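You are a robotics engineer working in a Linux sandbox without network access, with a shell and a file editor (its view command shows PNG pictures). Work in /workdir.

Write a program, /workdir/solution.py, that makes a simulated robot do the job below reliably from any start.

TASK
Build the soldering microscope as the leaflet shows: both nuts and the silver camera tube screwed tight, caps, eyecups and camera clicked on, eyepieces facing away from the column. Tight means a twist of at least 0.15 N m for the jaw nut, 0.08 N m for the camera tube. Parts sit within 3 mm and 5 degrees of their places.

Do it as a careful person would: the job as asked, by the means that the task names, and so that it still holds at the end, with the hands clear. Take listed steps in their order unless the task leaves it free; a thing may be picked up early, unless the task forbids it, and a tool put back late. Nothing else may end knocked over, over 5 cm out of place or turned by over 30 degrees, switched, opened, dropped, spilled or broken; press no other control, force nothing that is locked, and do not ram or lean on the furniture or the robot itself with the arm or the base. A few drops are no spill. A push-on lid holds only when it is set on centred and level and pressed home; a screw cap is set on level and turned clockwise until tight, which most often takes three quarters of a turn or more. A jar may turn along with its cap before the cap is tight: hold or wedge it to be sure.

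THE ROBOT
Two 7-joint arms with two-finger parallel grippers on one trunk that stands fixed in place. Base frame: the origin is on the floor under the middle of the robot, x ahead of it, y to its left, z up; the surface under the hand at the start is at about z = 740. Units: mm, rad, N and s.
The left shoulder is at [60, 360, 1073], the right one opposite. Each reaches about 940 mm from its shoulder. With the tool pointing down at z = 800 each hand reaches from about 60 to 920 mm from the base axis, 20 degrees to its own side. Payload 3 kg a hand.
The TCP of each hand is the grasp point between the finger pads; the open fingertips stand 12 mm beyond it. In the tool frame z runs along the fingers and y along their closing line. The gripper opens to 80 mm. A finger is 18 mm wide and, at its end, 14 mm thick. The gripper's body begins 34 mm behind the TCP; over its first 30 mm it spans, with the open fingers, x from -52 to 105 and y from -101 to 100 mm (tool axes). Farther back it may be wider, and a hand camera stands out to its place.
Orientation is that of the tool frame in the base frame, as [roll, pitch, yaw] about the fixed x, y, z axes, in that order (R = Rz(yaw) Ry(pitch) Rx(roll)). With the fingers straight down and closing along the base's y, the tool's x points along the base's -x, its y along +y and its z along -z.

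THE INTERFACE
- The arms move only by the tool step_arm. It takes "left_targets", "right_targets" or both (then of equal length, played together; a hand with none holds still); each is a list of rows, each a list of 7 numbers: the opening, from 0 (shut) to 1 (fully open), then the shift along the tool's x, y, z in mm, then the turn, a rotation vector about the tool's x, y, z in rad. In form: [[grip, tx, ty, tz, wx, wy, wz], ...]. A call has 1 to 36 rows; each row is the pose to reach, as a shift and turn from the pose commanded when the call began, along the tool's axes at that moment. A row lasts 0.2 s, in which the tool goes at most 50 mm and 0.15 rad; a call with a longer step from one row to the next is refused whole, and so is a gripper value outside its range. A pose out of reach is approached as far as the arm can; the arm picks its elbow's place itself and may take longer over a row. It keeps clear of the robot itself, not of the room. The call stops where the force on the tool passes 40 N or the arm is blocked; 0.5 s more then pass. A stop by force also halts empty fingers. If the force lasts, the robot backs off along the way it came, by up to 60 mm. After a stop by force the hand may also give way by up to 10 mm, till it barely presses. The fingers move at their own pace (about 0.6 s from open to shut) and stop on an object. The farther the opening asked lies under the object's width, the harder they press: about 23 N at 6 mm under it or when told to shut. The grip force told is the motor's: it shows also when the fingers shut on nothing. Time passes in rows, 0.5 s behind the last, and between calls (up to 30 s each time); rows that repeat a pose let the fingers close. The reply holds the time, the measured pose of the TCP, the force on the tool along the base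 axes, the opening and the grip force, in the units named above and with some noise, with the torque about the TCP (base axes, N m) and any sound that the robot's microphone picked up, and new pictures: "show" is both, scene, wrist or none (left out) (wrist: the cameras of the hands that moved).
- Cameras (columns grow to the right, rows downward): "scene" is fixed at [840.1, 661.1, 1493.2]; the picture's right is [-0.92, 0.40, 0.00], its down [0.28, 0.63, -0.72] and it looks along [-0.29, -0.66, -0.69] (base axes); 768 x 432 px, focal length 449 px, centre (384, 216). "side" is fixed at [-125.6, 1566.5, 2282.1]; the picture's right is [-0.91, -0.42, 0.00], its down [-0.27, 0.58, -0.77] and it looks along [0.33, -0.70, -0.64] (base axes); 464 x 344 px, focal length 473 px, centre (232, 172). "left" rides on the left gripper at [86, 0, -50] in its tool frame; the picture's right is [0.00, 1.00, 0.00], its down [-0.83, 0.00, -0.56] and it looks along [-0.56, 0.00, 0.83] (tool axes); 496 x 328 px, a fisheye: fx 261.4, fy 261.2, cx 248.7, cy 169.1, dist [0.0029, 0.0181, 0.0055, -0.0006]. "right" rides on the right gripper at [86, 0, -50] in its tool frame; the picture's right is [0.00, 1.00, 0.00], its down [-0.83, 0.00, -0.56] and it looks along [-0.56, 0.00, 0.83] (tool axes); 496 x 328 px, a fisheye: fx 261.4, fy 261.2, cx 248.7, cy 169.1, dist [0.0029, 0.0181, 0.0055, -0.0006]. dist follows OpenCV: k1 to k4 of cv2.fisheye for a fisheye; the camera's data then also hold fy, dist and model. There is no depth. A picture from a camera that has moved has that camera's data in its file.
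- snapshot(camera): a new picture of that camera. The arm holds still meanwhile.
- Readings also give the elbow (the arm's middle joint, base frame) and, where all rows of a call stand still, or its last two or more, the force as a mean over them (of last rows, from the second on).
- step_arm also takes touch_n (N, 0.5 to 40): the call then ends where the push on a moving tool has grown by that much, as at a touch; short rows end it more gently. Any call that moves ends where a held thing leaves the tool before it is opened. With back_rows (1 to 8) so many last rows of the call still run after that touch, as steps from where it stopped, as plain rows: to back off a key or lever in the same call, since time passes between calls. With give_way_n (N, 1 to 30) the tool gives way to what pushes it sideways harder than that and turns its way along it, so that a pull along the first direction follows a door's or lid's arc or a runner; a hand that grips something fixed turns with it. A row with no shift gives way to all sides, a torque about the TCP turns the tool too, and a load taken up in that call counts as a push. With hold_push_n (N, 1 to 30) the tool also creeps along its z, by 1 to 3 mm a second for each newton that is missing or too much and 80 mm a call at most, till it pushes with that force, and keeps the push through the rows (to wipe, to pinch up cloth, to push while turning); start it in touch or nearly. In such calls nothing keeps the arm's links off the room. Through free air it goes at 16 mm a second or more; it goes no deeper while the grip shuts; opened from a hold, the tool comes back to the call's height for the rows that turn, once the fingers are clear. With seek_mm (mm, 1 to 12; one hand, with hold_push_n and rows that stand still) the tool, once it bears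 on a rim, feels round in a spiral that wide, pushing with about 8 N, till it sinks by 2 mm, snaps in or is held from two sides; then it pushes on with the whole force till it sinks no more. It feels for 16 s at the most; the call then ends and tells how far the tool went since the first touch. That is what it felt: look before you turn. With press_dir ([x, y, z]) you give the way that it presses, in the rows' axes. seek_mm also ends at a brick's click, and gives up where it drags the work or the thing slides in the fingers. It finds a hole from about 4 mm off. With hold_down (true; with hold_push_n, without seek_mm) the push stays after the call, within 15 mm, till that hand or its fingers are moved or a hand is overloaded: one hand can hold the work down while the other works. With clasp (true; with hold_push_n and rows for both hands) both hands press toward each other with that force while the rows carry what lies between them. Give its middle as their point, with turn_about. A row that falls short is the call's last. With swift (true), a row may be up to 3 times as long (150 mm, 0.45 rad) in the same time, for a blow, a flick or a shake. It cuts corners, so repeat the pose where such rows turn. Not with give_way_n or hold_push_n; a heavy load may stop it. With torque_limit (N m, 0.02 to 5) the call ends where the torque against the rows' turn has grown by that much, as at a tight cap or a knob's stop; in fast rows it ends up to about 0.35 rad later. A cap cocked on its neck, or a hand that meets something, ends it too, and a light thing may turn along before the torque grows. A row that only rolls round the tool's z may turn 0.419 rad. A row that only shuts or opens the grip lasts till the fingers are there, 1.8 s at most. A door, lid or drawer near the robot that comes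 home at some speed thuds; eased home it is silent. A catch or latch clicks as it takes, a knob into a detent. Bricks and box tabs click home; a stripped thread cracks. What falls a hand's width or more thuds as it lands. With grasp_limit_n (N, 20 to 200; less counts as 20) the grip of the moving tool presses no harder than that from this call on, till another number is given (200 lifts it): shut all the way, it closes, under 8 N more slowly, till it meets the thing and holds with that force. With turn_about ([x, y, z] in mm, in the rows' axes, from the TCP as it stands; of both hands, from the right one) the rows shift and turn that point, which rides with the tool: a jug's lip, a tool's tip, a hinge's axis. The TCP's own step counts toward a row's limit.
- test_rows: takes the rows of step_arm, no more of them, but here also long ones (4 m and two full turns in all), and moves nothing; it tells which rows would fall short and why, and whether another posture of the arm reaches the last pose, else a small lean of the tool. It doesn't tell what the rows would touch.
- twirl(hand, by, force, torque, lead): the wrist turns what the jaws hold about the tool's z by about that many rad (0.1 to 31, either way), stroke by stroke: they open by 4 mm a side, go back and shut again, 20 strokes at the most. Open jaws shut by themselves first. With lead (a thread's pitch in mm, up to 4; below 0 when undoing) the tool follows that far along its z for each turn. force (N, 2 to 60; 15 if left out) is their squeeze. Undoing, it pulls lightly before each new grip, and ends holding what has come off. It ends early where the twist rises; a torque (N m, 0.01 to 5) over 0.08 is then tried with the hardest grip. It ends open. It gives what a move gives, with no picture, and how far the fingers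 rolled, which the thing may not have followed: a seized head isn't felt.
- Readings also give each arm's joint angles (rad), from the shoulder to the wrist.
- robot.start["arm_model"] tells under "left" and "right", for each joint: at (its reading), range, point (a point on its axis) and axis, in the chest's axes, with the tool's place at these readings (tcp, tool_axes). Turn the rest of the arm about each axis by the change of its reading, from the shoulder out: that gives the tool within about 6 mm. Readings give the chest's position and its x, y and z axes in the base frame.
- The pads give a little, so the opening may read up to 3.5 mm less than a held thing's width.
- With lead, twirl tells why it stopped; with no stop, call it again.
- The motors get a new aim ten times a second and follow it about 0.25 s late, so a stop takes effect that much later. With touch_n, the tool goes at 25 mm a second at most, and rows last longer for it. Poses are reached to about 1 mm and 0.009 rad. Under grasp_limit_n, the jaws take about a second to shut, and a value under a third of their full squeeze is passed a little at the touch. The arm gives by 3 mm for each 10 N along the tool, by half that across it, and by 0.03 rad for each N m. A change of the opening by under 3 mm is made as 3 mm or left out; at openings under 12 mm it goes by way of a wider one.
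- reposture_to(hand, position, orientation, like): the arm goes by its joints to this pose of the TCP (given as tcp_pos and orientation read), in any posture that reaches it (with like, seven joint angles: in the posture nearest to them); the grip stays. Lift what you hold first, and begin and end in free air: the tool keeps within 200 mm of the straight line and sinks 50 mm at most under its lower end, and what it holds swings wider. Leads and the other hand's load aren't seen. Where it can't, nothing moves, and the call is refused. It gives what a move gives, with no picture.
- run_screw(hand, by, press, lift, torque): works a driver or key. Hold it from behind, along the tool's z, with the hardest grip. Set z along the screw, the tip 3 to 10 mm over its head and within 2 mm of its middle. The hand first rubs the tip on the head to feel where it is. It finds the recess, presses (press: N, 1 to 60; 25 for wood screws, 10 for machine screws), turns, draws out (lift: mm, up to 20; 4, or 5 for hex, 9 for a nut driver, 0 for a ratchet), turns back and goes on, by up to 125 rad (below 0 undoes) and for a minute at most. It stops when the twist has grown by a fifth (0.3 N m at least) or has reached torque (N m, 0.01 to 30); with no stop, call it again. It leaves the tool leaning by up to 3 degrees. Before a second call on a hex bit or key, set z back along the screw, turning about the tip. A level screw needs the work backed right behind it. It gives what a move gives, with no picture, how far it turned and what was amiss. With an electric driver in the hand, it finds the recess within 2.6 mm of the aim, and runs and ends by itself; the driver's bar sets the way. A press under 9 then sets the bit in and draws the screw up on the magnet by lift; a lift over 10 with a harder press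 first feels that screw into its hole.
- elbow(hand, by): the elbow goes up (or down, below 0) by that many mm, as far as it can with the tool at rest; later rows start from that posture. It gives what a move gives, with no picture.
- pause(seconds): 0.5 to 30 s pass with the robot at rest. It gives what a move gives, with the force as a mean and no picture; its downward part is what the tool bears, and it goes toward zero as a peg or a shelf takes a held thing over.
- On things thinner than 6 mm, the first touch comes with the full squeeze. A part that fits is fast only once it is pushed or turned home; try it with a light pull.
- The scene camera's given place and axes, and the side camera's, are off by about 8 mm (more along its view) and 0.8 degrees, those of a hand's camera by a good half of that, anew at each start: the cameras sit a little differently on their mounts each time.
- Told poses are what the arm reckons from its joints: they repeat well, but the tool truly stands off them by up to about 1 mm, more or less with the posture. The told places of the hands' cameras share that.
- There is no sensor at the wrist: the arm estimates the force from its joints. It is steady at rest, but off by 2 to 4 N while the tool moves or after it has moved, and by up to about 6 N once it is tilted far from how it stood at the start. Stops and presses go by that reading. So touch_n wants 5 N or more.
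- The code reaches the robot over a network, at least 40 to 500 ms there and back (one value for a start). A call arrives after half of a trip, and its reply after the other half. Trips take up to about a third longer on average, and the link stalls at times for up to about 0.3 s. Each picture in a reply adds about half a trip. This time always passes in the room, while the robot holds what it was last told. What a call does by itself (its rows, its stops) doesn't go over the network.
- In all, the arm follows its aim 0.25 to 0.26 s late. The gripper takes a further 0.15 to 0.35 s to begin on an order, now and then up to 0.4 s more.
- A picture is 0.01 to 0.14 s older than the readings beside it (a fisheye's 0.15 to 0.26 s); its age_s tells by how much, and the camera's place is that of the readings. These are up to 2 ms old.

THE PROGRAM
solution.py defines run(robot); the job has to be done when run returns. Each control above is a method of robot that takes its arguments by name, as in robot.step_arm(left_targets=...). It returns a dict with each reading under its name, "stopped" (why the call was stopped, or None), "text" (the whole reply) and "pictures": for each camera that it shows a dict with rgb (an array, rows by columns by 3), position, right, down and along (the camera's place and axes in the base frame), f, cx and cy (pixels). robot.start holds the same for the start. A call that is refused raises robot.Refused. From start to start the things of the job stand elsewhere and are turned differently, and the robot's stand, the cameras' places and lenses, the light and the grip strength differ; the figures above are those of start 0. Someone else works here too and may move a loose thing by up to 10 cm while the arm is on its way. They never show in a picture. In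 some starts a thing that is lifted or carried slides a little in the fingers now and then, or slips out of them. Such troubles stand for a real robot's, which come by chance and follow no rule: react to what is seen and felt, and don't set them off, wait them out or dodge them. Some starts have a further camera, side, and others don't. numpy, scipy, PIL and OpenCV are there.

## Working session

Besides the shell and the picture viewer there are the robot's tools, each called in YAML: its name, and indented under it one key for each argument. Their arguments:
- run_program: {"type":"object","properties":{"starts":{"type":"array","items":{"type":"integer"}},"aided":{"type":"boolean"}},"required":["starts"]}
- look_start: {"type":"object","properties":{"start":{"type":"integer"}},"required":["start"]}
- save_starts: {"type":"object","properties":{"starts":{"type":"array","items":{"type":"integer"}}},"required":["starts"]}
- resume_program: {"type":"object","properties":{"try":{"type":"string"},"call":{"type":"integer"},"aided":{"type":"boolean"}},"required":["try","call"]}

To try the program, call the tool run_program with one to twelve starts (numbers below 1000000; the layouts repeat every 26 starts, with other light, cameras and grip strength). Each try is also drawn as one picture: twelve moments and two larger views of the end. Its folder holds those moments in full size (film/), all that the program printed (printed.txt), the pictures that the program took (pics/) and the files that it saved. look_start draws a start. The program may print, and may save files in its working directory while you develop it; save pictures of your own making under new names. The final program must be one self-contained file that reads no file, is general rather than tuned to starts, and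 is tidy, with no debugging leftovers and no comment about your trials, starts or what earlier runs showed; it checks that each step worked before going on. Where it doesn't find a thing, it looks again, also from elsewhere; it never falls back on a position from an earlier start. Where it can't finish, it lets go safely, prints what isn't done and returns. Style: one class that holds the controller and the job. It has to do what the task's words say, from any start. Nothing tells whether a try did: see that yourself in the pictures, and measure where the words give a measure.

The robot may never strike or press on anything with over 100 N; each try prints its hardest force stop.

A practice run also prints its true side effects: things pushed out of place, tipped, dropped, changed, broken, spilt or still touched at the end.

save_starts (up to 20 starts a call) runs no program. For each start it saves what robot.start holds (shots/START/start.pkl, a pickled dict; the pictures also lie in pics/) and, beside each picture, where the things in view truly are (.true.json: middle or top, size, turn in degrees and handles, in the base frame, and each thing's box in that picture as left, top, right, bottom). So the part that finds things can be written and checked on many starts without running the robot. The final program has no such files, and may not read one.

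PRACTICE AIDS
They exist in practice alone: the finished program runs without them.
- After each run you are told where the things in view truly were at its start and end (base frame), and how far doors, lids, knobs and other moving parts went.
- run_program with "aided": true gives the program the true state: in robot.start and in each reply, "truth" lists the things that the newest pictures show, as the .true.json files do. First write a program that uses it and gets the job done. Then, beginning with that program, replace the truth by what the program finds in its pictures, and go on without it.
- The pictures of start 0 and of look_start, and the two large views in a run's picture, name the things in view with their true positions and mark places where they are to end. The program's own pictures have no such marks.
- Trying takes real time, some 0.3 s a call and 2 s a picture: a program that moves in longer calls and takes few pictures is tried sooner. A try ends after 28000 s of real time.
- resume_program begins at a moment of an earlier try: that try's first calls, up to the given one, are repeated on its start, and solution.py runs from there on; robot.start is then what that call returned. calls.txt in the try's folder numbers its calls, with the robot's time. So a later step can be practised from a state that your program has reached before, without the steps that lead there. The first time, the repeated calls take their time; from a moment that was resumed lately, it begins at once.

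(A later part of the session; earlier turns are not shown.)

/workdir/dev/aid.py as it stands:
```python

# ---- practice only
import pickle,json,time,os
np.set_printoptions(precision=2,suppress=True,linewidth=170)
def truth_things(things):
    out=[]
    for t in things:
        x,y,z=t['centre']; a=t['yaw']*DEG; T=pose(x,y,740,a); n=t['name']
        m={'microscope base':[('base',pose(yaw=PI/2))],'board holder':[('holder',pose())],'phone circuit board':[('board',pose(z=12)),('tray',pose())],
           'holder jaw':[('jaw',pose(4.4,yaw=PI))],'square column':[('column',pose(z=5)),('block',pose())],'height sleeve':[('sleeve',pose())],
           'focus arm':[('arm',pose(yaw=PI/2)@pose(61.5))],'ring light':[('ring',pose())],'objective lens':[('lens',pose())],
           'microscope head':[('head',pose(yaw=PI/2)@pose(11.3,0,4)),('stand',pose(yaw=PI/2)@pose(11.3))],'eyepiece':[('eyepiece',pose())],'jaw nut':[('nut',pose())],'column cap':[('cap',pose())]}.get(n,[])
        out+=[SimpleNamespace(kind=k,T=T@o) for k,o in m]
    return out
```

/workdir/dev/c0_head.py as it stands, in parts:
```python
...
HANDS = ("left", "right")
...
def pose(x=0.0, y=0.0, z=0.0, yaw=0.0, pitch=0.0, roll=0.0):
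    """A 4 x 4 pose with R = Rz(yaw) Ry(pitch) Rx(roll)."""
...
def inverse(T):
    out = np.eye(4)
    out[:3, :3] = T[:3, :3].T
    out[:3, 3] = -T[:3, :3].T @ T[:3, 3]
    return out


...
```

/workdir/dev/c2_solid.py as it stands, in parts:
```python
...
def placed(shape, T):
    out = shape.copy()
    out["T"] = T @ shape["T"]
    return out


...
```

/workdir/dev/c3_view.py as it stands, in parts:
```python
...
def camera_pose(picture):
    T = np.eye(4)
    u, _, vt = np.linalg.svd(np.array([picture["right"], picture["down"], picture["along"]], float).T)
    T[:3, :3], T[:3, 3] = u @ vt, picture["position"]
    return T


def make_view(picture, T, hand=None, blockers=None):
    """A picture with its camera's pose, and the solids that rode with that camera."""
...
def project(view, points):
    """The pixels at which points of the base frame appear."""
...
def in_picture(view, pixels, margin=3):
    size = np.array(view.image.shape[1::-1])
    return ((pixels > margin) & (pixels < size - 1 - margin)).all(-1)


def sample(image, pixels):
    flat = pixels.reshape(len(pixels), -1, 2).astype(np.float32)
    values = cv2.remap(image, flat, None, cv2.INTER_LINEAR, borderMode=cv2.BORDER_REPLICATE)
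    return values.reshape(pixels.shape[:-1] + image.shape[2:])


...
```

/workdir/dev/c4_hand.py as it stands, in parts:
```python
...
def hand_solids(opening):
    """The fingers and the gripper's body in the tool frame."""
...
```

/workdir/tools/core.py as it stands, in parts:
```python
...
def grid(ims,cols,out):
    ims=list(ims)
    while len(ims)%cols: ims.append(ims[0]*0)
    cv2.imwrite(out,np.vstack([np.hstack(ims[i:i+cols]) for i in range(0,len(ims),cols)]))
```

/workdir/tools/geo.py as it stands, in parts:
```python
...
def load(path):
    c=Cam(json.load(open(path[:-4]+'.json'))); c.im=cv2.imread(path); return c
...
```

run_program:
  starts: [2,3,4,5,6,7,8,9,15,19,22,24]
  aided: true

```text
start 2: the program ran to its end; ended at 97 s after 53 calls; force stops 0; side effects: none; picture: runs/008_start2/film.png
truly, at the start (base frame, mm): microscope base middle [566.0, 10.0, 775.0], turned -87.0 degrees; board holder middle [505.0, 290.0, 758.0], turned -90.0 degrees; phone circuit board middle [415.0, 191.0, 754.0], turned -102.0 degrees; holder jaw middle [426.0, 371.0, 745.0], turned 153.0 degrees; holder jaw middle [401.0, 72.0, 745.0], turned -42.0 degrees; square column middle [714.0, 185.0, 845.0], turned -108.0 degrees; height sleeve middle [624.0, 172.0, 775.0], turned -66.0 degrees; focus arm middle [635.0, 294.0, 769.0], turned -79.0 degrees; ring light middle [414.0, -467.0, 758.0], turned -29.0 degrees; objective lens middle [490.0, -212.0, 754.0], turned -29.0 degrees; microscope head middle [679.0, -202.0, 806.0], turned -67.0 degrees; eyepiece middle [411.0, -373.0, 763.0], turned 16.0 degrees; eyepiece middle [707.0, -337.0, 763.0], turned 21.0 degrees; jaw nut middle [544.0, 160.0, 747.0], turned 36.0 degrees;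 jaw nut middle [389.0, -145.0, 747.0], turned -179.0 degrees; column cap middle [729.0, -3.0, 748.0], turned 14.0 degrees
truly, at the end (base frame, mm): microscope base middle [566.0, 10.0, 775.0], turned -87.0 degrees; board holder middle [505.0, 290.0, 758.0], turned -90.0 degrees; phone circuit board middle [415.0, 191.0, 754.0], turned -102.0 degrees; holder jaw middle [426.0, 371.0, 745.0], turned 153.0 degrees; holder jaw middle [401.0, 72.0, 745.0], turned -42.0 degrees; square column middle [714.0, 185.0, 845.0], turned -108.0 degrees; height sleeve middle [624.0, 172.0, 775.0], turned -66.0 degrees; focus arm middle [635.0, 294.0, 769.0], turned -79.0 degrees; ring light middle [414.0, -467.0, 758.0], turned -29.0 degrees; objective lens middle [490.0, -212.0, 754.0], turned -29.0 degrees; microscope head middle [679.0, -202.0, 806.0], turned -67.0 degrees; eyepiece middle [411.0, -373.0, 763.0], turned 16.0 degrees; eyepiece middle [707.0, -337.0, 763.0], turned 21.0 degrees; jaw nut middle [544.0, 160.0, 747.0], turned 36.0 degrees; jaw nut middle [389.0, -145.0, 747.0], turned -179.0 degrees; column cap middle [729.0, -3.0, 748.0], turned 14.0 degrees
left -70 35 1 [575.5  38.2 879.7] 63.8
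left 0 10 1 [597.7   1.8 881.1] 67.5
left 0 48 1 [526.   27.9 870.3] 71.2
left 80 35 1 [562.9 -13.8 880.1] 75.0
right -70 35 1 [556.9  31.5 880.2] 82.4
right 0 10 1 [597.7  17.1 881.6] 86.3
right 0 48 1 [525.5  -9.1 871. ] 90.1
right 80 35 1 [582.3 -17.5 880.3] 94.4
real 57.89320349693298 clock 97.2

start 3: the program ran to its end; ended at 93 s after 53 calls; force stops 0; side effects: none; picture: runs/008_start3/film.png
truly, at the start (base frame, mm): microscope base middle [641.0, -67.0, 775.0], turned -87.0 degrees; board holder middle [518.0, 223.0, 758.0], turned 173.0 degrees; phone circuit board middle [510.0, 99.0, 754.0], turned -99.0 degrees; holder jaw middle [549.0, 347.0, 745.0], turned 169.0 degrees; holder jaw middle [491.0, 389.0, 745.0], turned -162.0 degrees; square column middle [765.0, 84.0, 845.0], turned -109.0 degrees; height sleeve middle [601.0, 86.0, 775.0], turned 135.0 degrees; focus arm middle [710.0, 274.0, 769.0], turned 90.0 degrees; ring light middle [762.0, -419.0, 758.0], turned 115.0 degrees; objective lens middle [596.0, -394.0, 754.0], turned 175.0 degrees; microscope head middle [698.0, -227.0, 806.0], turned -90.0 degrees; eyepiece middle [517.0, -210.0, 763.0], turned 98.0 degrees; eyepiece middle [678.0, -315.0, 763.0], turned 25.0 degrees; jaw nut middle [466.0, -42.0, 747.0], turned -81.0 degrees; jaw nut middle [417.0, -9.0, 747.0], turned 15.0 degrees; column cap middle [433.0, 61.0, 748.0], turned -100.0 degrees
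truly, at the end (base frame, mm): microscope base middle [641.0, -67.0, 775.0], turned -87.0 degrees; board holder middle [518.0, 223.0, 758.0], turned 173.0 degrees; phone circuit board middle [510.0, 99.0, 754.0], turned -99.0 degrees; holder jaw middle [549.0, 347.0, 745.0], turned 169.0 degrees; holder jaw middle [491.0, 389.0, 745.0], turned -162.0 degrees; square column middle [765.0, 84.0, 845.0], turned -109.0 degrees; height sleeve middle [601.0, 86.0, 775.0], turned 135.0 degrees; focus arm middle [710.0, 274.0, 769.0], turned 90.0 degrees; ring light middle [762.0, -419.0, 758.0], turned 115.0 degrees; objective lens middle [596.0, -394.0, 754.0], turned 175.0 degrees; microscope head middle [698.0, -227.0, 806.0], turned -90.0 degrees; eyepiece middle [517.0, -210.0, 763.0], turned 98.0 degrees; eyepiece middle [678.0, -315.0, 763.0], turned 25.0 degrees; jaw nut middle [466.0, -42.0, 747.0], turned -81.0 degrees; jaw nut middle [417.0, -9.0, 747.0], turned 15.0 degrees; column cap middle [433.0, 61.0, 748.0], turned -100.0 degrees
left -70 35 1 [651.7 -37.9 879.6] 60.8
left 0 10 0 [651.7 -37.9 879.6] 60.8
left 0 48 1 [601.1 -47.6 870.6] 64.7
left 80 35 1 [636.5 -91.  880. ] 68.4
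right -70 35 1 [633.6 -44.3 880.1] 77.2
right 0 10 1 [672.4 -57.5 881.1] 82.0
right 0 48 1 [601.  -84.  870.6] 85.8
right 80 35 1 [654.8 -94.2 880.1] 89.9
real 56.590712785720825 clock 92.7

start 4: the program ran to its end; ended at 108 s after 51 calls; force stops 0; side effects: none; picture: runs/008_start4/film.png
truly, at the start (base frame, mm): microscope base middle [727.0, 10.0, 775.0], turned -89.0 degrees; board holder middle [626.0, 411.0, 758.0], turned -106.0 degrees; phone circuit board middle [604.0, 175.0, 754.0], turned -121.0 degrees; holder jaw middle [903.0, 303.0, 745.0], turned -151.0 degrees; holder jaw middle [542.0, 261.0, 745.0], turned 78.0 degrees; square column middle [883.0, 158.0, 845.0], turned -115.0 degrees; height sleeve middle [777.0, 189.0, 775.0], turned -50.0 degrees; focus arm middle [754.0, 332.0, 769.0], turned 159.0 degrees; ring light middle [825.0, -347.0, 758.0], turned -90.0 degrees; objective lens middle [744.0, -313.0, 754.0], turned -90.0 degrees; microscope head middle [822.0, -165.0, 806.0], turned -63.0 degrees; eyepiece middle [569.0, -44.0, 763.0], turned 106.0 degrees; eyepiece middle [526.0, -291.0, 763.0], turned -53.0 degrees; jaw nut middle [721.0, -183.0, 747.0], turned 159.0 degrees; jaw nut middle [587.0, -109.0, 747.0], turned -94.0 degrees; column cap middle [511.0, 133.0, 748.0], turned -42.0 degrees
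truly, at the end (base frame, mm): microscope base middle [727.0, 10.0, 775.0], turned -89.0 degrees; board holder middle [626.0, 411.0, 758.0], turned -106.0 degrees; phone circuit board middle [604.0, 175.0, 754.0], turned -121.0 degrees; holder jaw middle [903.0, 303.0, 745.0], turned -151.0 degrees; holder jaw middle [542.0, 261.0, 745.0], turned 78.0 degrees; square column middle [883.0, 158.0, 845.0], turned -115.0 degrees; height sleeve middle [777.0, 189.0, 775.0], turned -50.0 degrees; focus arm middle [754.0, 332.0, 769.0], turned 159.0 degrees; ring light middle [825.0, -347.0, 758.0], turned -90.0 degrees; objective lens middle [744.0, -313.0, 754.0], turned -90.0 degrees; microscope head middle [822.0, -165.0, 806.0], turned -63.0 degrees; eyepiece middle [569.0, -44.0, 763.0], turned 106.0 degrees; eyepiece middle [526.0, -291.0, 763.0], turned -53.0 degrees; jaw nut middle [721.0, -183.0, 747.0], turned 159.0 degrees; jaw nut middle [587.0, -109.0, 747.0], turned -94.0 degrees; column cap middle [511.0, 133.0, 748.0], turned -42.0 degrees
left -70 35 1 [737.3  37.7 879.7] 75.9
left 0 10 0 [737.3  37.7 879.7] 75.9
left 0 48 1 [687.9  28.6 870.6] 80.3
left 80 35 1 [723.1 -13.5 879.7] 84.9
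right -70 35 1 [719.6  30.8 880.6] 95.1
right 0 10 0 [719.6  30.8 880.6] 95.1
right 0 48 1 [688.3  -7.1 870.9] 99.5
right 80 35 1 [741.4 -16.4 879.8] 104.3
real 56.668769121170044 clock 108.1

start 5: the program ran to its end; ended at 100 s after 57 calls; force stops 0; side effects: none; picture: runs/008_start5/film.png
truly, at the start (base frame, mm): microscope base middle [550.0, -35.0, 775.0], turned -89.0 degrees; board holder middle [495.0, 279.0, 758.0], turned -90.0 degrees; phone circuit board middle [431.0, 130.0, 754.0], turned -82.0 degrees; holder jaw middle [421.0, 337.0, 745.0], turned -112.0 degrees; holder jaw middle [651.0, 249.0, 745.0], turned -6.0 degrees; square column middle [600.0, 109.0, 845.0], turned -85.0 degrees; height sleeve middle [511.0, 104.0, 775.0], turned 126.0 degrees; focus arm middle [783.0, 282.0, 769.0], turned -179.0 degrees; ring light middle [422.0, -462.0, 758.0], turned 88.0 degrees; objective lens middle [386.0, -258.0, 754.0], turned -8.0 degrees; microscope head middle [672.0, -209.0, 806.0], turned -82.0 degrees; eyepiece middle [737.0, 24.0, 763.0], turned -64.0 degrees; eyepiece middle [651.0, -300.0, 763.0], turned -12.0 degrees; jaw nut middle [354.0, 57.0, 747.0], turned -7.0 degrees; jaw nut middle [358.0, 144.0, 747.0], turned -13.0 degrees; column cap middle [794.0, 29.0, 748.0], turned 126.0 degrees
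truly, at the end (base frame, mm): microscope base middle [550.0, -35.0, 775.0], turned -89.0 degrees; board holder middle [495.0, 279.0, 758.0], turned -90.0 degrees; phone circuit board middle [431.0, 130.0, 754.0], turned -82.0 degrees; holder jaw middle [421.0, 337.0, 745.0], turned -112.0 degrees; holder jaw middle [651.0, 249.0, 745.0], turned -6.0 degrees; square column middle [600.0, 109.0, 845.0], turned -85.0 degrees; height sleeve middle [511.0, 104.0, 775.0], turned 126.0 degrees; focus arm middle [783.0, 282.0, 769.0], turned -179.0 degrees; ring light middle [422.0, -462.0, 758.0], turned 88.0 degrees; objective lens middle [386.0, -258.0, 754.0], turned -8.0 degrees; microscope head middle [672.0, -209.0, 806.0], turned -82.0 degrees; eyepiece middle [737.0, 24.0, 763.0], turned -64.0 degrees; eyepiece middle [651.0, -300.0, 763.0], turned -12.0 degrees; jaw nut middle [354.0, 57.0, 747.0], turned -7.0 degrees; jaw nut middle [358.0, 144.0, 747.0], turned -13.0 degrees; column cap middle [794.0, 29.0, 748.0], turned 126.0 degrees
left -70 35 1 [559.5  26.6 929. ] 62.9
left 0 10 1 [582.4 -43.2 880.2] 66.7
left 0 48 1 [510.9 -17.5 870.4] 71.5
left 80 35 1 [546.7 -58.6 879.6] 75.2
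right -70 35 1 [508.8  25.8 954. ] 82.6
right 0 10 1 [572.2 -30.5 940.1] 87.9
right 0 48 1 [510.4 -53.4 870.7] 92.8
right 80 35 1 [565.5 -62.  880. ] 97.1
real 61.25966548919678 clock 99.8

start 6: the program ran to its end; ended at 89 s after 51 calls; force stops 0; side effects: none; picture: runs/008_start6/film.png
truly, at the start (base frame, mm): microscope base middle [648.0, -57.0, 775.0], turned -88.0 degrees; board holder middle [602.0, 237.0, 758.0], turned -93.0 degrees; phone circuit board middle [528.0, 88.0, 754.0], turned -98.0 degrees; holder jaw middle [730.0, 288.0, 745.0], turned -104.0 degrees; holder jaw middle [516.0, 208.0, 745.0], turned 133.0 degrees; square column middle [838.0, 120.0, 845.0], turned -60.0 degrees; height sleeve middle [734.0, 193.0, 775.0], turned 142.0 degrees; focus arm middle [873.0, 263.0, 769.0], turned 121.0 degrees; ring light middle [826.0, -403.0, 758.0], turned -93.0 degrees; objective lens middle [733.0, -373.0, 754.0], turned -21.0 degrees; microscope head middle [744.0, -225.0, 806.0], turned -90.0 degrees; eyepiece middle [846.0, 25.0, 763.0], turned -9.0 degrees; eyepiece middle [521.0, -454.0, 763.0], turned 55.0 degrees; jaw nut middle [461.0, 132.0, 747.0], turned -58.0 degrees; jaw nut middle [851.0, -60.0, 747.0], turned -106.0 degrees; column cap middle [487.0, 288.0, 748.0], turned -72.0 degrees
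truly, at the end (base frame, mm): microscope base middle [648.0, -57.0, 775.0], turned -88.0 degrees; board holder middle [602.0, 237.0, 758.0], turned -93.0 degrees; phone circuit board middle [528.0, 88.0, 754.0], turned -98.0 degrees; holder jaw middle [730.0, 288.0, 745.0], turned -104.0 degrees; holder jaw middle [516.0, 208.0, 745.0], turned 133.0 degrees; square column middle [838.0, 120.0, 845.0], turned -60.0 degrees; height sleeve middle [734.0, 193.0, 775.0], turned 142.0 degrees; focus arm middle [873.0, 263.0, 769.0], turned 121.0 degrees; ring light middle [826.0, -403.0, 758.0], turned -93.0 degrees; objective lens middle [733.0, -373.0, 754.0], turned -21.0 degrees; microscope head middle [744.0, -225.0, 806.0], turned -90.0 degrees; eyepiece middle [846.0, 25.0, 763.0], turned -9.0 degrees; eyepiece middle [521.0, -454.0, 763.0], turned 55.0 degrees; jaw nut middle [461.0, 132.0, 747.0], turned -58.0 degrees; jaw nut middle [851.0, -60.0, 747.0], turned -106.0 degrees; column cap middle [487.0, 288.0, 748.0], turned -72.0 degrees
left -70 35 1 [657.8 -28.7 879.9] 59.9
left 0 10 0 [657.8 -28.7 879.9] 59.9
left 0 48 1 [608.  -37.9 869.8] 63.8
left 80 35 1 [644.1 -80.6 879.8] 67.5
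right -70 35 1 [640.5 -35.  880.8] 74.8
right 0 10 1 [679.6 -47.9 881.1] 78.5
right 0 48 1 [608.2 -74.  871.6] 82.5
right 80 35 1 [662.1 -84.6 880.4] 86.5
real 50.23196816444397 clock 89.4

start 7: the program ran to its end; ended at 113 s after 51 calls; force stops 0; side effects: none; picture: runs/008_start7/film.png
truly, at the start (base frame, mm): microscope base middle [663.0, 62.0, 775.0], turned -93.0 degrees; board holder middle [638.0, 356.0, 758.0], turned 130.0 degrees; phone circuit board middle [595.0, 210.0, 754.0], turned -108.0 degrees; holder jaw middle [532.0, 361.0, 745.0], turned 80.0 degrees; holder jaw middle [634.0, 495.0, 745.0], turned -125.0 degrees; square column middle [754.0, 214.0, 845.0], turned -86.0 degrees; height sleeve middle [565.0, -96.0, 775.0], turned 1.0 degrees; focus arm middle [766.0, 405.0, 769.0], turned 175.0 degrees; ring light middle [780.0, -332.0, 758.0], turned -76.0 degrees; objective lens middle [685.0, -286.0, 754.0], turned 75.0 degrees; microscope head middle [785.0, -110.0, 806.0], turned -108.0 degrees; eyepiece middle [652.0, -130.0, 763.0], turned -99.0 degrees; eyepiece middle [533.0, -185.0, 763.0], turned -179.0 degrees; jaw nut middle [482.0, 283.0, 747.0], turned 35.0 degrees; jaw nut middle [685.0, 214.0, 747.0], turned -167.0 degrees; column cap middle [464.0, 340.0, 748.0], turned -111.0 degrees
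truly, at the end (base frame, mm): microscope base middle [663.0, 62.0, 775.0], turned -93.0 degrees; board holder middle [638.0, 356.0, 758.0], turned 130.0 degrees; phone circuit board middle [595.0, 210.0, 754.0], turned -108.0 degrees; holder jaw middle [532.0, 361.0, 745.0], turned 80.0 degrees; holder jaw middle [634.0, 495.0, 745.0], turned -125.0 degrees; square column middle [754.0, 214.0, 845.0], turned -86.0 degrees; height sleeve middle [565.0, -96.0, 775.0], turned 1.0 degrees; focus arm middle [766.0, 405.0, 769.0], turned 175.0 degrees; ring light middle [780.0, -332.0, 758.0], turned -76.0 degrees; objective lens middle [685.0, -286.0, 754.0], turned 75.0 degrees; microscope head middle [785.0, -110.0, 806.0], turned -108.0 degrees; eyepiece middle [652.0, -130.0, 763.0], turned -99.0 degrees; eyepiece middle [533.0, -185.0, 763.0], turned -179.0 degrees; jaw nut middle [482.0, 283.0, 747.0], turned 35.0 degrees; jaw nut middle [685.0, 214.0, 747.0], turned -167.0 degrees; column cap middle [464.0, 340.0, 748.0], turned -111.0 degrees
left -70 35 1 [673.2  89.7 879.8] 76.2
left 0 10 1 [695.1  53.1 880.4] 80.8
left 0 48 1 [623.2  79.3 870.2] 85.8
left 80 35 1 [659.   37.2 880. ] 90.4
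right -70 35 1 [655.5  82.5 880.1] 99.2
right 0 10 0 [655.5  82.5 880.1] 99.2
right 0 48 1 [623.8  43.5 871. ] 103.5
right 80 35 1 [677.5  34.3 880.1] 108.5
real 60.49916219711304 clock 112.3

start 8: the program ran to its end; ended at 102 s after 57 calls; force stops 0; side effects: none; picture: runs/008_start8/film.png
truly, at the start (base frame, mm): microscope base middle [607.0, 55.0, 775.0], turned -96.0 degrees; board holder middle [554.0, 506.0, 758.0], turned -172.0 degrees; phone circuit board middle [437.0, 228.0, 754.0], turned -86.0 degrees; holder jaw middle [601.0, 261.0, 745.0], turned 167.0 degrees; holder jaw middle [453.0, 349.0, 745.0], turned 136.0 degrees; square column middle [687.0, 209.0, 845.0], turned -82.0 degrees; height sleeve middle [790.0, 190.0, 775.0], turned 131.0 degrees; focus arm middle [750.0, 327.0, 769.0], turned 79.0 degrees; ring light middle [562.0, -178.0, 758.0], turned -157.0 degrees; objective lens middle [597.0, -328.0, 754.0], turned -154.0 degrees; microscope head middle [666.0, -108.0, 806.0], turned -89.0 degrees; eyepiece middle [747.0, -220.0, 763.0], turned 174.0 degrees; eyepiece middle [807.0, 129.0, 763.0], turned 175.0 degrees; jaw nut middle [566.0, 365.0, 747.0], turned 50.0 degrees; jaw nut middle [497.0, -75.0, 747.0], turned -130.0 degrees; column cap middle [410.0, 117.0, 748.0], turned 161.0 degrees
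truly, at the end (base frame, mm): microscope base middle [607.0, 55.0, 775.0], turned -96.0 degrees; board holder middle [554.0, 506.0, 758.0], turned -172.0 degrees; phone circuit board middle [437.0, 228.0, 754.0], turned -86.0 degrees; holder jaw middle [601.0, 261.0, 745.0], turned 167.0 degrees; holder jaw middle [453.0, 349.0, 745.0], turned 136.0 degrees; square column middle [687.0, 209.0, 845.0], turned -82.0 degrees; height sleeve middle [790.0, 190.0, 775.0], turned 131.0 degrees; focus arm middle [750.0, 327.0, 769.0], turned 79.0 degrees; ring light middle [562.0, -178.0, 758.0], turned -157.0 degrees; objective lens middle [597.0, -328.0, 754.0], turned -154.0 degrees; microscope head middle [666.0, -108.0, 806.0], turned -89.0 degrees; eyepiece middle [747.0, -220.0, 763.0], turned 174.0 degrees; eyepiece middle [807.0, 129.0, 763.0], turned 175.0 degrees; jaw nut middle [566.0, 365.0, 747.0], turned 50.0 degrees; jaw nut middle [497.0, -75.0, 747.0], turned -130.0 degrees; column cap middle [410.0, 117.0, 748.0], turned 161.0 degrees
left -70 35 1 [617.6  82.3 880.3] 64.8
left 0 10 1 [638.8  46.5 881.1] 68.5
left 0 48 1 [566.9  72.4 871. ] 72.2
left 80 35 1 [602.4  29.8 880.2] 76.2
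right -70 35 1 [600.   76.1 880.2] 83.7
right 0 10 1 [634.   61.1 911.2] 89.0
right 0 48 1 [566.8  36.7 870.9] 94.5
right 80 35 1 [620.4  26.7 880.9] 98.8
real 59.945934772491455 clock 101.8

start 9: the program ran to its end; ended at 101 s after 51 calls; force stops 0; side effects: none; picture: runs/008_start9/film.png
truly, at the start (base frame, mm): microscope base middle [649.0, 65.0, 775.0], turned -90.0 degrees; board holder middle [670.0, 348.0, 758.0], turned 85.0 degrees; phone circuit board middle [590.0, 211.0, 754.0], turned -109.0 degrees; holder jaw middle [506.0, 266.0, 745.0], turned -49.0 degrees; holder jaw middle [472.0, 119.0, 745.0], turned 2.0 degrees; square column middle [867.0, 146.0, 845.0], turned -61.0 degrees; height sleeve middle [737.0, 219.0, 775.0], turned -114.0 degrees; focus arm middle [840.0, 341.0, 769.0], turned 94.0 degrees; ring light middle [548.0, -196.0, 758.0], turned 83.0 degrees; objective lens middle [752.0, -365.0, 754.0], turned -44.0 degrees; microscope head middle [744.0, -125.0, 806.0], turned -90.0 degrees; eyepiece middle [747.0, -217.0, 763.0], turned 179.0 degrees; eyepiece middle [473.0, -137.0, 763.0], turned 55.0 degrees; jaw nut middle [636.0, -145.0, 747.0], turned -101.0 degrees; jaw nut middle [850.0, 16.0, 747.0], turned -178.0 degrees; column cap middle [587.0, 344.0, 748.0], turned -174.0 degrees
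truly, at the end (base frame, mm): microscope base middle [649.0, 65.0, 775.0], turned -90.0 degrees; board holder middle [670.0, 348.0, 758.0], turned 85.0 degrees; phone circuit board middle [590.0, 211.0, 754.0], turned -109.0 degrees; holder jaw middle [506.0, 266.0, 745.0], turned -49.0 degrees; holder jaw middle [472.0, 119.0, 745.0], turned 2.0 degrees; square column middle [867.0, 146.0, 845.0], turned -61.0 degrees; height sleeve middle [737.0, 219.0, 775.0], turned -114.0 degrees; focus arm middle [840.0, 341.0, 769.0], turned 94.0 degrees; ring light middle [548.0, -196.0, 758.0], turned 83.0 degrees; objective lens middle [752.0, -365.0, 754.0], turned -44.0 degrees; microscope head middle [744.0, -125.0, 806.0], turned -90.0 degrees; eyepiece middle [747.0, -217.0, 763.0], turned 179.0 degrees; eyepiece middle [473.0, -137.0, 763.0], turned 55.0 degrees; jaw nut middle [636.0, -145.0, 747.0], turned -101.0 degrees; jaw nut middle [850.0, 16.0, 747.0], turned -178.0 degrees; column cap middle [587.0, 344.0, 748.0], turned -174.0 degrees
left -70 35 1 [658.5  92.8 880.2] 67.5
left 0 10 1 [680.5  56.7 880.7] 71.7
left 0 48 1 [608.8  82.4 871.1] 76.0
left 80 35 1 [645.6  40.5 880.2] 80.4
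right -70 35 1 [640.4  86.  880.5] 88.4
right 0 10 0 [640.4  86.  880.5] 88.4
right 0 48 1 [608.8  45.9 871.2] 92.4
right 80 35 1 [664.4  36.9 880.3] 97.0
real 55.51681447029114 clock 100.5

start 15: the program ran to its end; ended at 90 s after 51 calls; force stops 0; side effects: none; picture: runs/008_start15/film.png
truly, at the start (base frame, mm): microscope base middle [626.0, 69.0, 775.0], turned -93.0 degrees; board holder middle [665.0, 357.0, 758.0], turned -87.0 degrees; phone circuit board middle [447.0, 239.0, 754.0], turned -88.0 degrees; holder jaw middle [470.0, 337.0, 745.0], turned 70.0 degrees; holder jaw middle [413.0, 398.0, 745.0], turned -113.0 degrees; square column middle [725.0, 220.0, 845.0], turned -85.0 degrees; height sleeve middle [756.0, 300.0, 775.0], turned -114.0 degrees; focus arm middle [841.0, 105.0, 769.0], turned -174.0 degrees; ring light middle [790.0, -304.0, 758.0], turned 142.0 degrees; objective lens middle [537.0, -266.0, 754.0], turned 119.0 degrees; microscope head middle [716.0, -162.0, 806.0], turned -91.0 degrees; eyepiece middle [556.0, 260.0, 763.0], turned -104.0 degrees; eyepiece middle [492.0, -163.0, 763.0], turned 166.0 degrees; jaw nut middle [471.0, 41.0, 747.0], turned 2.0 degrees; jaw nut middle [560.0, -131.0, 747.0], turned 41.0 degrees; column cap middle [561.0, 388.0, 748.0], turned -139.0 degrees
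truly, at the end (base frame, mm): microscope base middle [626.0, 69.0, 775.0], turned -93.0 degrees; board holder middle [665.0, 357.0, 758.0], turned -87.0 degrees; phone circuit board middle [447.0, 239.0, 754.0], turned -88.0 degrees; holder jaw middle [470.0, 337.0, 745.0], turned 70.0 degrees; holder jaw middle [413.0, 398.0, 745.0], turned -113.0 degrees; square column middle [725.0, 220.0, 845.0], turned -85.0 degrees; height sleeve middle [756.0, 300.0, 775.0], turned -114.0 degrees; focus arm middle [841.0, 105.0, 769.0], turned -174.0 degrees; ring light middle [790.0, -304.0, 758.0], turned 142.0 degrees; objective lens middle [537.0, -266.0, 754.0], turned 119.0 degrees; microscope head middle [716.0, -162.0, 806.0], turned -91.0 degrees; eyepiece middle [556.0, 260.0, 763.0], turned -104.0 degrees; eyepiece middle [492.0, -163.0, 763.0], turned 166.0 degrees; jaw nut middle [471.0, 41.0, 747.0], turned 2.0 degrees; jaw nut middle [560.0, -131.0, 747.0], turned 41.0 degrees; column cap middle [561.0, 388.0, 748.0], turned -139.0 degrees
left -70 35 1 [636.2  98.5 882.9] 60.2
left 0 10 1 [657.2  61.3 884.7] 63.9
left 0 48 1 [583.7  88.1 872.5] 67.5
left 80 35 1 [620.1  42.6 882.8] 71.3
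right -70 35 1 [619.2  90.2 880.7] 78.7
right 0 10 0 [619.2  90.2 880.7] 78.7
right 0 48 1 [585.5  51.3 871.1] 82.2
right 80 35 1 [640.   40.9 880.3] 86.5
real 51.42782664299011 clock 89.7

start 19: the program ran to its end; ended at 94 s after 53 calls; force stops 0; side effects: none; picture: runs/008_start19/film.png
truly, at the start (base frame, mm): microscope base middle [535.0, 26.0, 775.0], turned -90.0 degrees; board holder middle [461.0, 275.0, 758.0], turned -78.0 degrees; phone circuit board middle [352.0, 141.0, 754.0], turned -84.0 degrees; holder jaw middle [324.0, 239.0, 745.0], turned -17.0 degrees; holder jaw middle [437.0, 454.0, 745.0], turned -137.0 degrees; square column middle [565.0, 203.0, 845.0], turned -59.0 degrees; height sleeve middle [737.0, 229.0, 775.0], turned -165.0 degrees; focus arm middle [567.0, 427.0, 769.0], turned 175.0 degrees; ring light middle [469.0, -404.0, 758.0], turned -10.0 degrees; objective lens middle [383.0, -342.0, 754.0], turned -156.0 degrees; microscope head middle [626.0, -156.0, 806.0], turned -96.0 degrees; eyepiece middle [354.0, -253.0, 763.0], turned -154.0 degrees; eyepiece middle [494.0, -301.0, 763.0], turned -149.0 degrees; jaw nut middle [323.0, 25.0, 747.0], turned -166.0 degrees; jaw nut middle [371.0, -49.0, 747.0], turned -168.0 degrees; column cap middle [729.0, 101.0, 748.0], turned -37.0 degrees
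truly, at the end (base frame, mm): microscope base middle [535.0, 26.0, 775.0], turned -90.0 degrees; board holder middle [461.0, 275.0, 758.0], turned -78.0 degrees; phone circuit board middle [352.0, 141.0, 754.0], turned -84.0 degrees; holder jaw middle [324.0, 239.0, 745.0], turned -17.0 degrees; holder jaw middle [437.0, 454.0, 745.0], turned -137.0 degrees; square column middle [565.0, 203.0, 845.0], turned -59.0 degrees; height sleeve middle [737.0, 229.0, 775.0], turned -165.0 degrees; focus arm middle [567.0, 427.0, 769.0], turned 175.0 degrees; ring light middle [469.0, -404.0, 758.0], turned -10.0 degrees; objective lens middle [383.0, -342.0, 754.0], turned -156.0 degrees; microscope head middle [626.0, -156.0, 806.0], turned -96.0 degrees; eyepiece middle [354.0, -253.0, 763.0], turned -154.0 degrees; eyepiece middle [494.0, -301.0, 763.0], turned -149.0 degrees; jaw nut middle [323.0, 25.0, 747.0], turned -166.0 degrees; jaw nut middle [371.0, -49.0, 747.0], turned -168.0 degrees; column cap middle [729.0, 101.0, 748.0], turned -37.0 degrees
left -70 35 1 [544.9 106.3 953.2] 61.9
left 0 10 1 [566.1  18.3 881.4] 65.5
left 0 48 1 [494.7  44.9 870.3] 69.0
left 80 35 1 [530.3   1.  880. ] 72.6
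right -70 35 1 [527.3  48.3 880.8] 79.8
right 0 10 1 [566.4  34.5 881.3] 83.6
right 0 48 1 [494.4   8.4 871.3] 87.0
right 80 35 1 [549.   -2.4 880.5] 91.3
real 55.67426347732544 clock 93.9

start 22: the program ran to its end; ended at 102 s after 51 calls; force stops 0; side effects: none; picture: runs/008_start22/film.png
truly, at the start (base frame, mm): microscope base middle [617.0, 71.0, 775.0], turned -91.0 degrees; board holder middle [549.0, 373.0, 758.0], turned 4.0 degrees; phone circuit board middle [449.0, 231.0, 754.0], turned -84.0 degrees; holder jaw middle [542.0, 473.0, 745.0], turned -45.0 degrees; holder jaw middle [556.0, 295.0, 745.0], turned -112.0 degrees; square column middle [819.0, 146.0, 845.0], turned -90.0 degrees; height sleeve middle [715.0, 295.0, 775.0], turned -152.0 degrees; focus arm middle [871.0, 366.0, 769.0], turned 110.0 degrees; ring light middle [711.0, -220.0, 758.0], turned -96.0 degrees; objective lens middle [616.0, -340.0, 754.0], turned 60.0 degrees; microscope head middle [718.0, -120.0, 806.0], turned -87.0 degrees; eyepiece middle [408.0, 106.0, 763.0], turned 7.0 degrees; eyepiece middle [808.0, -32.0, 763.0], turned -141.0 degrees; jaw nut middle [426.0, 302.0, 747.0], turned 51.0 degrees; jaw nut middle [535.0, -76.0, 747.0], turned 53.0 degrees; column cap middle [437.0, -108.0, 748.0], turned -179.0 degrees
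truly, at the end (base frame, mm): microscope base middle [617.0, 71.0, 775.0], turned -91.0 degrees; board holder middle [549.0, 373.0, 758.0], turned 4.0 degrees; phone circuit board middle [449.0, 231.0, 754.0], turned -84.0 degrees; holder jaw middle [542.0, 473.0, 745.0], turned -45.0 degrees; holder jaw middle [556.0, 295.0, 745.0], turned -112.0 degrees; square column middle [819.0, 146.0, 845.0], turned -90.0 degrees; height sleeve middle [715.0, 295.0, 775.0], turned -152.0 degrees; focus arm middle [871.0, 366.0, 769.0], turned 110.0 degrees; ring light middle [711.0, -220.0, 758.0], turned -96.0 degrees; objective lens middle [616.0, -340.0, 754.0], turned 60.0 degrees; microscope head middle [718.0, -120.0, 806.0], turned -87.0 degrees; eyepiece middle [408.0, 106.0, 763.0], turned 7.0 degrees; eyepiece middle [808.0, -32.0, 763.0], turned -141.0 degrees; jaw nut middle [426.0, 302.0, 747.0], turned 51.0 degrees; jaw nut middle [535.0, -76.0, 747.0], turned 53.0 degrees; column cap middle [437.0, -108.0, 748.0], turned -179.0 degrees
left -70 35 1 [627.8 102.4 885.9] 69.1
left 0 10 1 [648.2  63.9 888.2] 73.2
left 0 48 1 [572.8  90.9 875.7] 77.3
left 80 35 1 [610.8  43.9 885.7] 81.6
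right -70 35 1 [609.2  91.2 880.3] 89.5
right 0 10 0 [609.2  91.2 880.3] 89.5
right 0 48 1 [578.   52.4 871.2] 93.4
right 80 35 1 [631.5  44.  880.4] 98.0
real 59.819512605667114 clock 101.5

start 24: the program ran to its end; ended at 91 s after 50 calls; force stops 0; side effects: none; picture: runs/008_start24/film.png
truly, at the start (base frame, mm): microscope base middle [716.0, 47.0, 775.0], turned 87.0 degrees; board holder middle [625.0, 240.0, 758.0], turned -71.0 degrees; phone circuit board middle [495.0, 186.0, 754.0], turned -110.0 degrees; holder jaw middle [480.0, 272.0, 745.0], turned -75.0 degrees; holder jaw middle [497.0, 408.0, 745.0], turned 17.0 degrees; square column middle [748.0, 221.0, 845.0], turned -91.0 degrees; height sleeve middle [835.0, 179.0, 775.0], turned 48.0 degrees; focus arm middle [864.0, 379.0, 769.0], turned 148.0 degrees; ring light middle [820.0, -252.0, 758.0], turned 96.0 degrees; objective lens middle [593.0, -224.0, 754.0], turned -128.0 degrees; microscope head middle [709.0, -116.0, 806.0], turned -86.0 degrees; eyepiece middle [577.0, -125.0, 763.0], turned -61.0 degrees; eyepiece middle [496.0, 88.0, 763.0], turned 47.0 degrees; jaw nut middle [607.0, -73.0, 747.0], turned -150.0 degrees; jaw nut middle [515.0, -152.0, 747.0], turned 97.0 degrees; column cap middle [528.0, -3.0, 748.0], turned -73.0 degrees
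truly, at the end (base frame, mm): microscope base middle [716.0, 47.0, 775.0], turned 87.0 degrees; board holder middle [625.0, 240.0, 758.0], turned -71.0 degrees; phone circuit board middle [495.0, 186.0, 754.0], turned -110.0 degrees; holder jaw middle [480.0, 272.0, 745.0], turned -75.0 degrees; holder jaw middle [497.0, 408.0, 745.0], turned 17.0 degrees; square column middle [748.0, 221.0, 845.0], turned -91.0 degrees; height sleeve middle [835.0, 179.0, 775.0], turned 48.0 degrees; focus arm middle [864.0, 379.0, 769.0], turned 148.0 degrees; ring light middle [820.0, -252.0, 758.0], turned 96.0 degrees; objective lens middle [593.0, -224.0, 754.0], turned -128.0 degrees; microscope head middle [709.0, -116.0, 806.0], turned -86.0 degrees; eyepiece middle [577.0, -125.0, 763.0], turned -61.0 degrees; eyepiece middle [496.0, 88.0, 763.0], turned 47.0 degrees; jaw nut middle [607.0, -73.0, 747.0], turned -150.0 degrees; jaw nut middle [515.0, -152.0, 747.0], turned 97.0 degrees; column cap middle [528.0, -3.0, 748.0], turned -73.0 degrees
left -70 35 1 [706.3  74.5 880. ] 64.1
left 0 10 0 [706.3  74.5 880. ] 64.1
left 0 48 1 [657.1  65.8 870.3] 68.0
left 80 35 1 [692.1  24.4 879.9] 72.0
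right -70 35 1 [688.   68.1 880.3] 79.9
right 0 10 0 [688.   68.1 880.3] 79.9
right 0 48 1 [657.1  28.9 871.3] 83.6
right 80 35 1 [711.5  20.9 880.3] 87.9
real 53.97964406013489 clock 91.3
```

```bash
cd /workdir; ls runs; ls runs/007_start0/pics | head -30
```

```text
003_start0
004_start0
005_start19
006_start3
007_start0
007_start1
008_start15
008_start19
008_start2
008_start22
008_start24
008_start3
008_start4
008_start5
008_start6
008_start7
008_start8
008_start9
000_left.json
000_left.png
000_right.json
000_right.png
000_scene.json
000_scene.png
000_side.json
000_side.png
003_left.json
003_left.png
006_left.json
006_left.png
009_left.json
009_left.png
011_left.json
011_left.png
014_left.json
014_left.png
017_left.json
017_left.png
019_left.json
019_left.png
022_left.json
022_left.png
026_right.json
026_right.png
028_right.json
028_right.png
031_right.json
031_right.png
```

```bash
cd /workdir
cat > tools/sv.py <<'E'
exec(open('/workdir/tools/core.py').read()); exec(open('/workdir/dev/aid.py').read())
SV={int(f.split('start')[1].split('/')[0]):f for f in sorted(glob.glob('/workdir/runs/*/survey.pkl'))}
def load_survey(s):
    d=pickle.load(open(SV[s],'rb')); st=d['start']; mount={}
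    for h in HANDS: mount[h]=inverse(pose(*st[h+'_tcp_pos'],*st[h+'_orientation'][::-1]))@camera_pose(st['pictures'][h])
    views=[]
    for h,p,tool,w in d['raw']:
        v=make_view(p,tool@mount[h],h,placed(hand_solids(w),tool)); v.tool=tool; views.append(v)
    truth=truth_things(json.load(open(f'/workdir/shots/{s%26}/pics/000_scene.true.json'))['things'])
    return views[:d['n']],views[d['n']:],mount,truth
def gam(im,g=None):
    g=g or np.percentile(im,97); return (255*np.clip(im[...,::-1]/g,0,1)**0.8).astype(np.uint8)
E
cat > /tmp/s4.py <<'E'
exec(open('/workdir/tools/sv.py').read())
V,C,m,tr=load_survey(int(sys.argv[1]))
grid([gam(v.image)[::-1,::-1] for v in V],4,'/workdir/view/a.png')
ims=[]
for s in [0,1,4,7,15,24]:
    V,C,m,tr=load_survey(s)
    gx,gy=np.meshgrid(np.arange(1250,100,-2.5),np.arange(750,-850,-2.5),indexing='ij'); G=np.stack([gx,gy,0*gx+740],-1)
    tot=np.zeros(G.shape); n=np.zeros(gx.shape)
    for v in V:
        px=project(v,G); d=np.linalg.norm(G-v.T[:3,3],axis=-1); w=(in_picture(v,px)&(px[...,1]<270))*(400/d)**6
        tot+=sample(v.image,px)/np.median(v.image.reshape(-1,3),0)*w[...,None]; n+=w
    ims.append(gam(tot/(n[...,None]+1e-9),1.7))
grid(ims,3,'/workdir/view/b.png')
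E
python /tmp/s4.py 7
```

```text
(no output)
```

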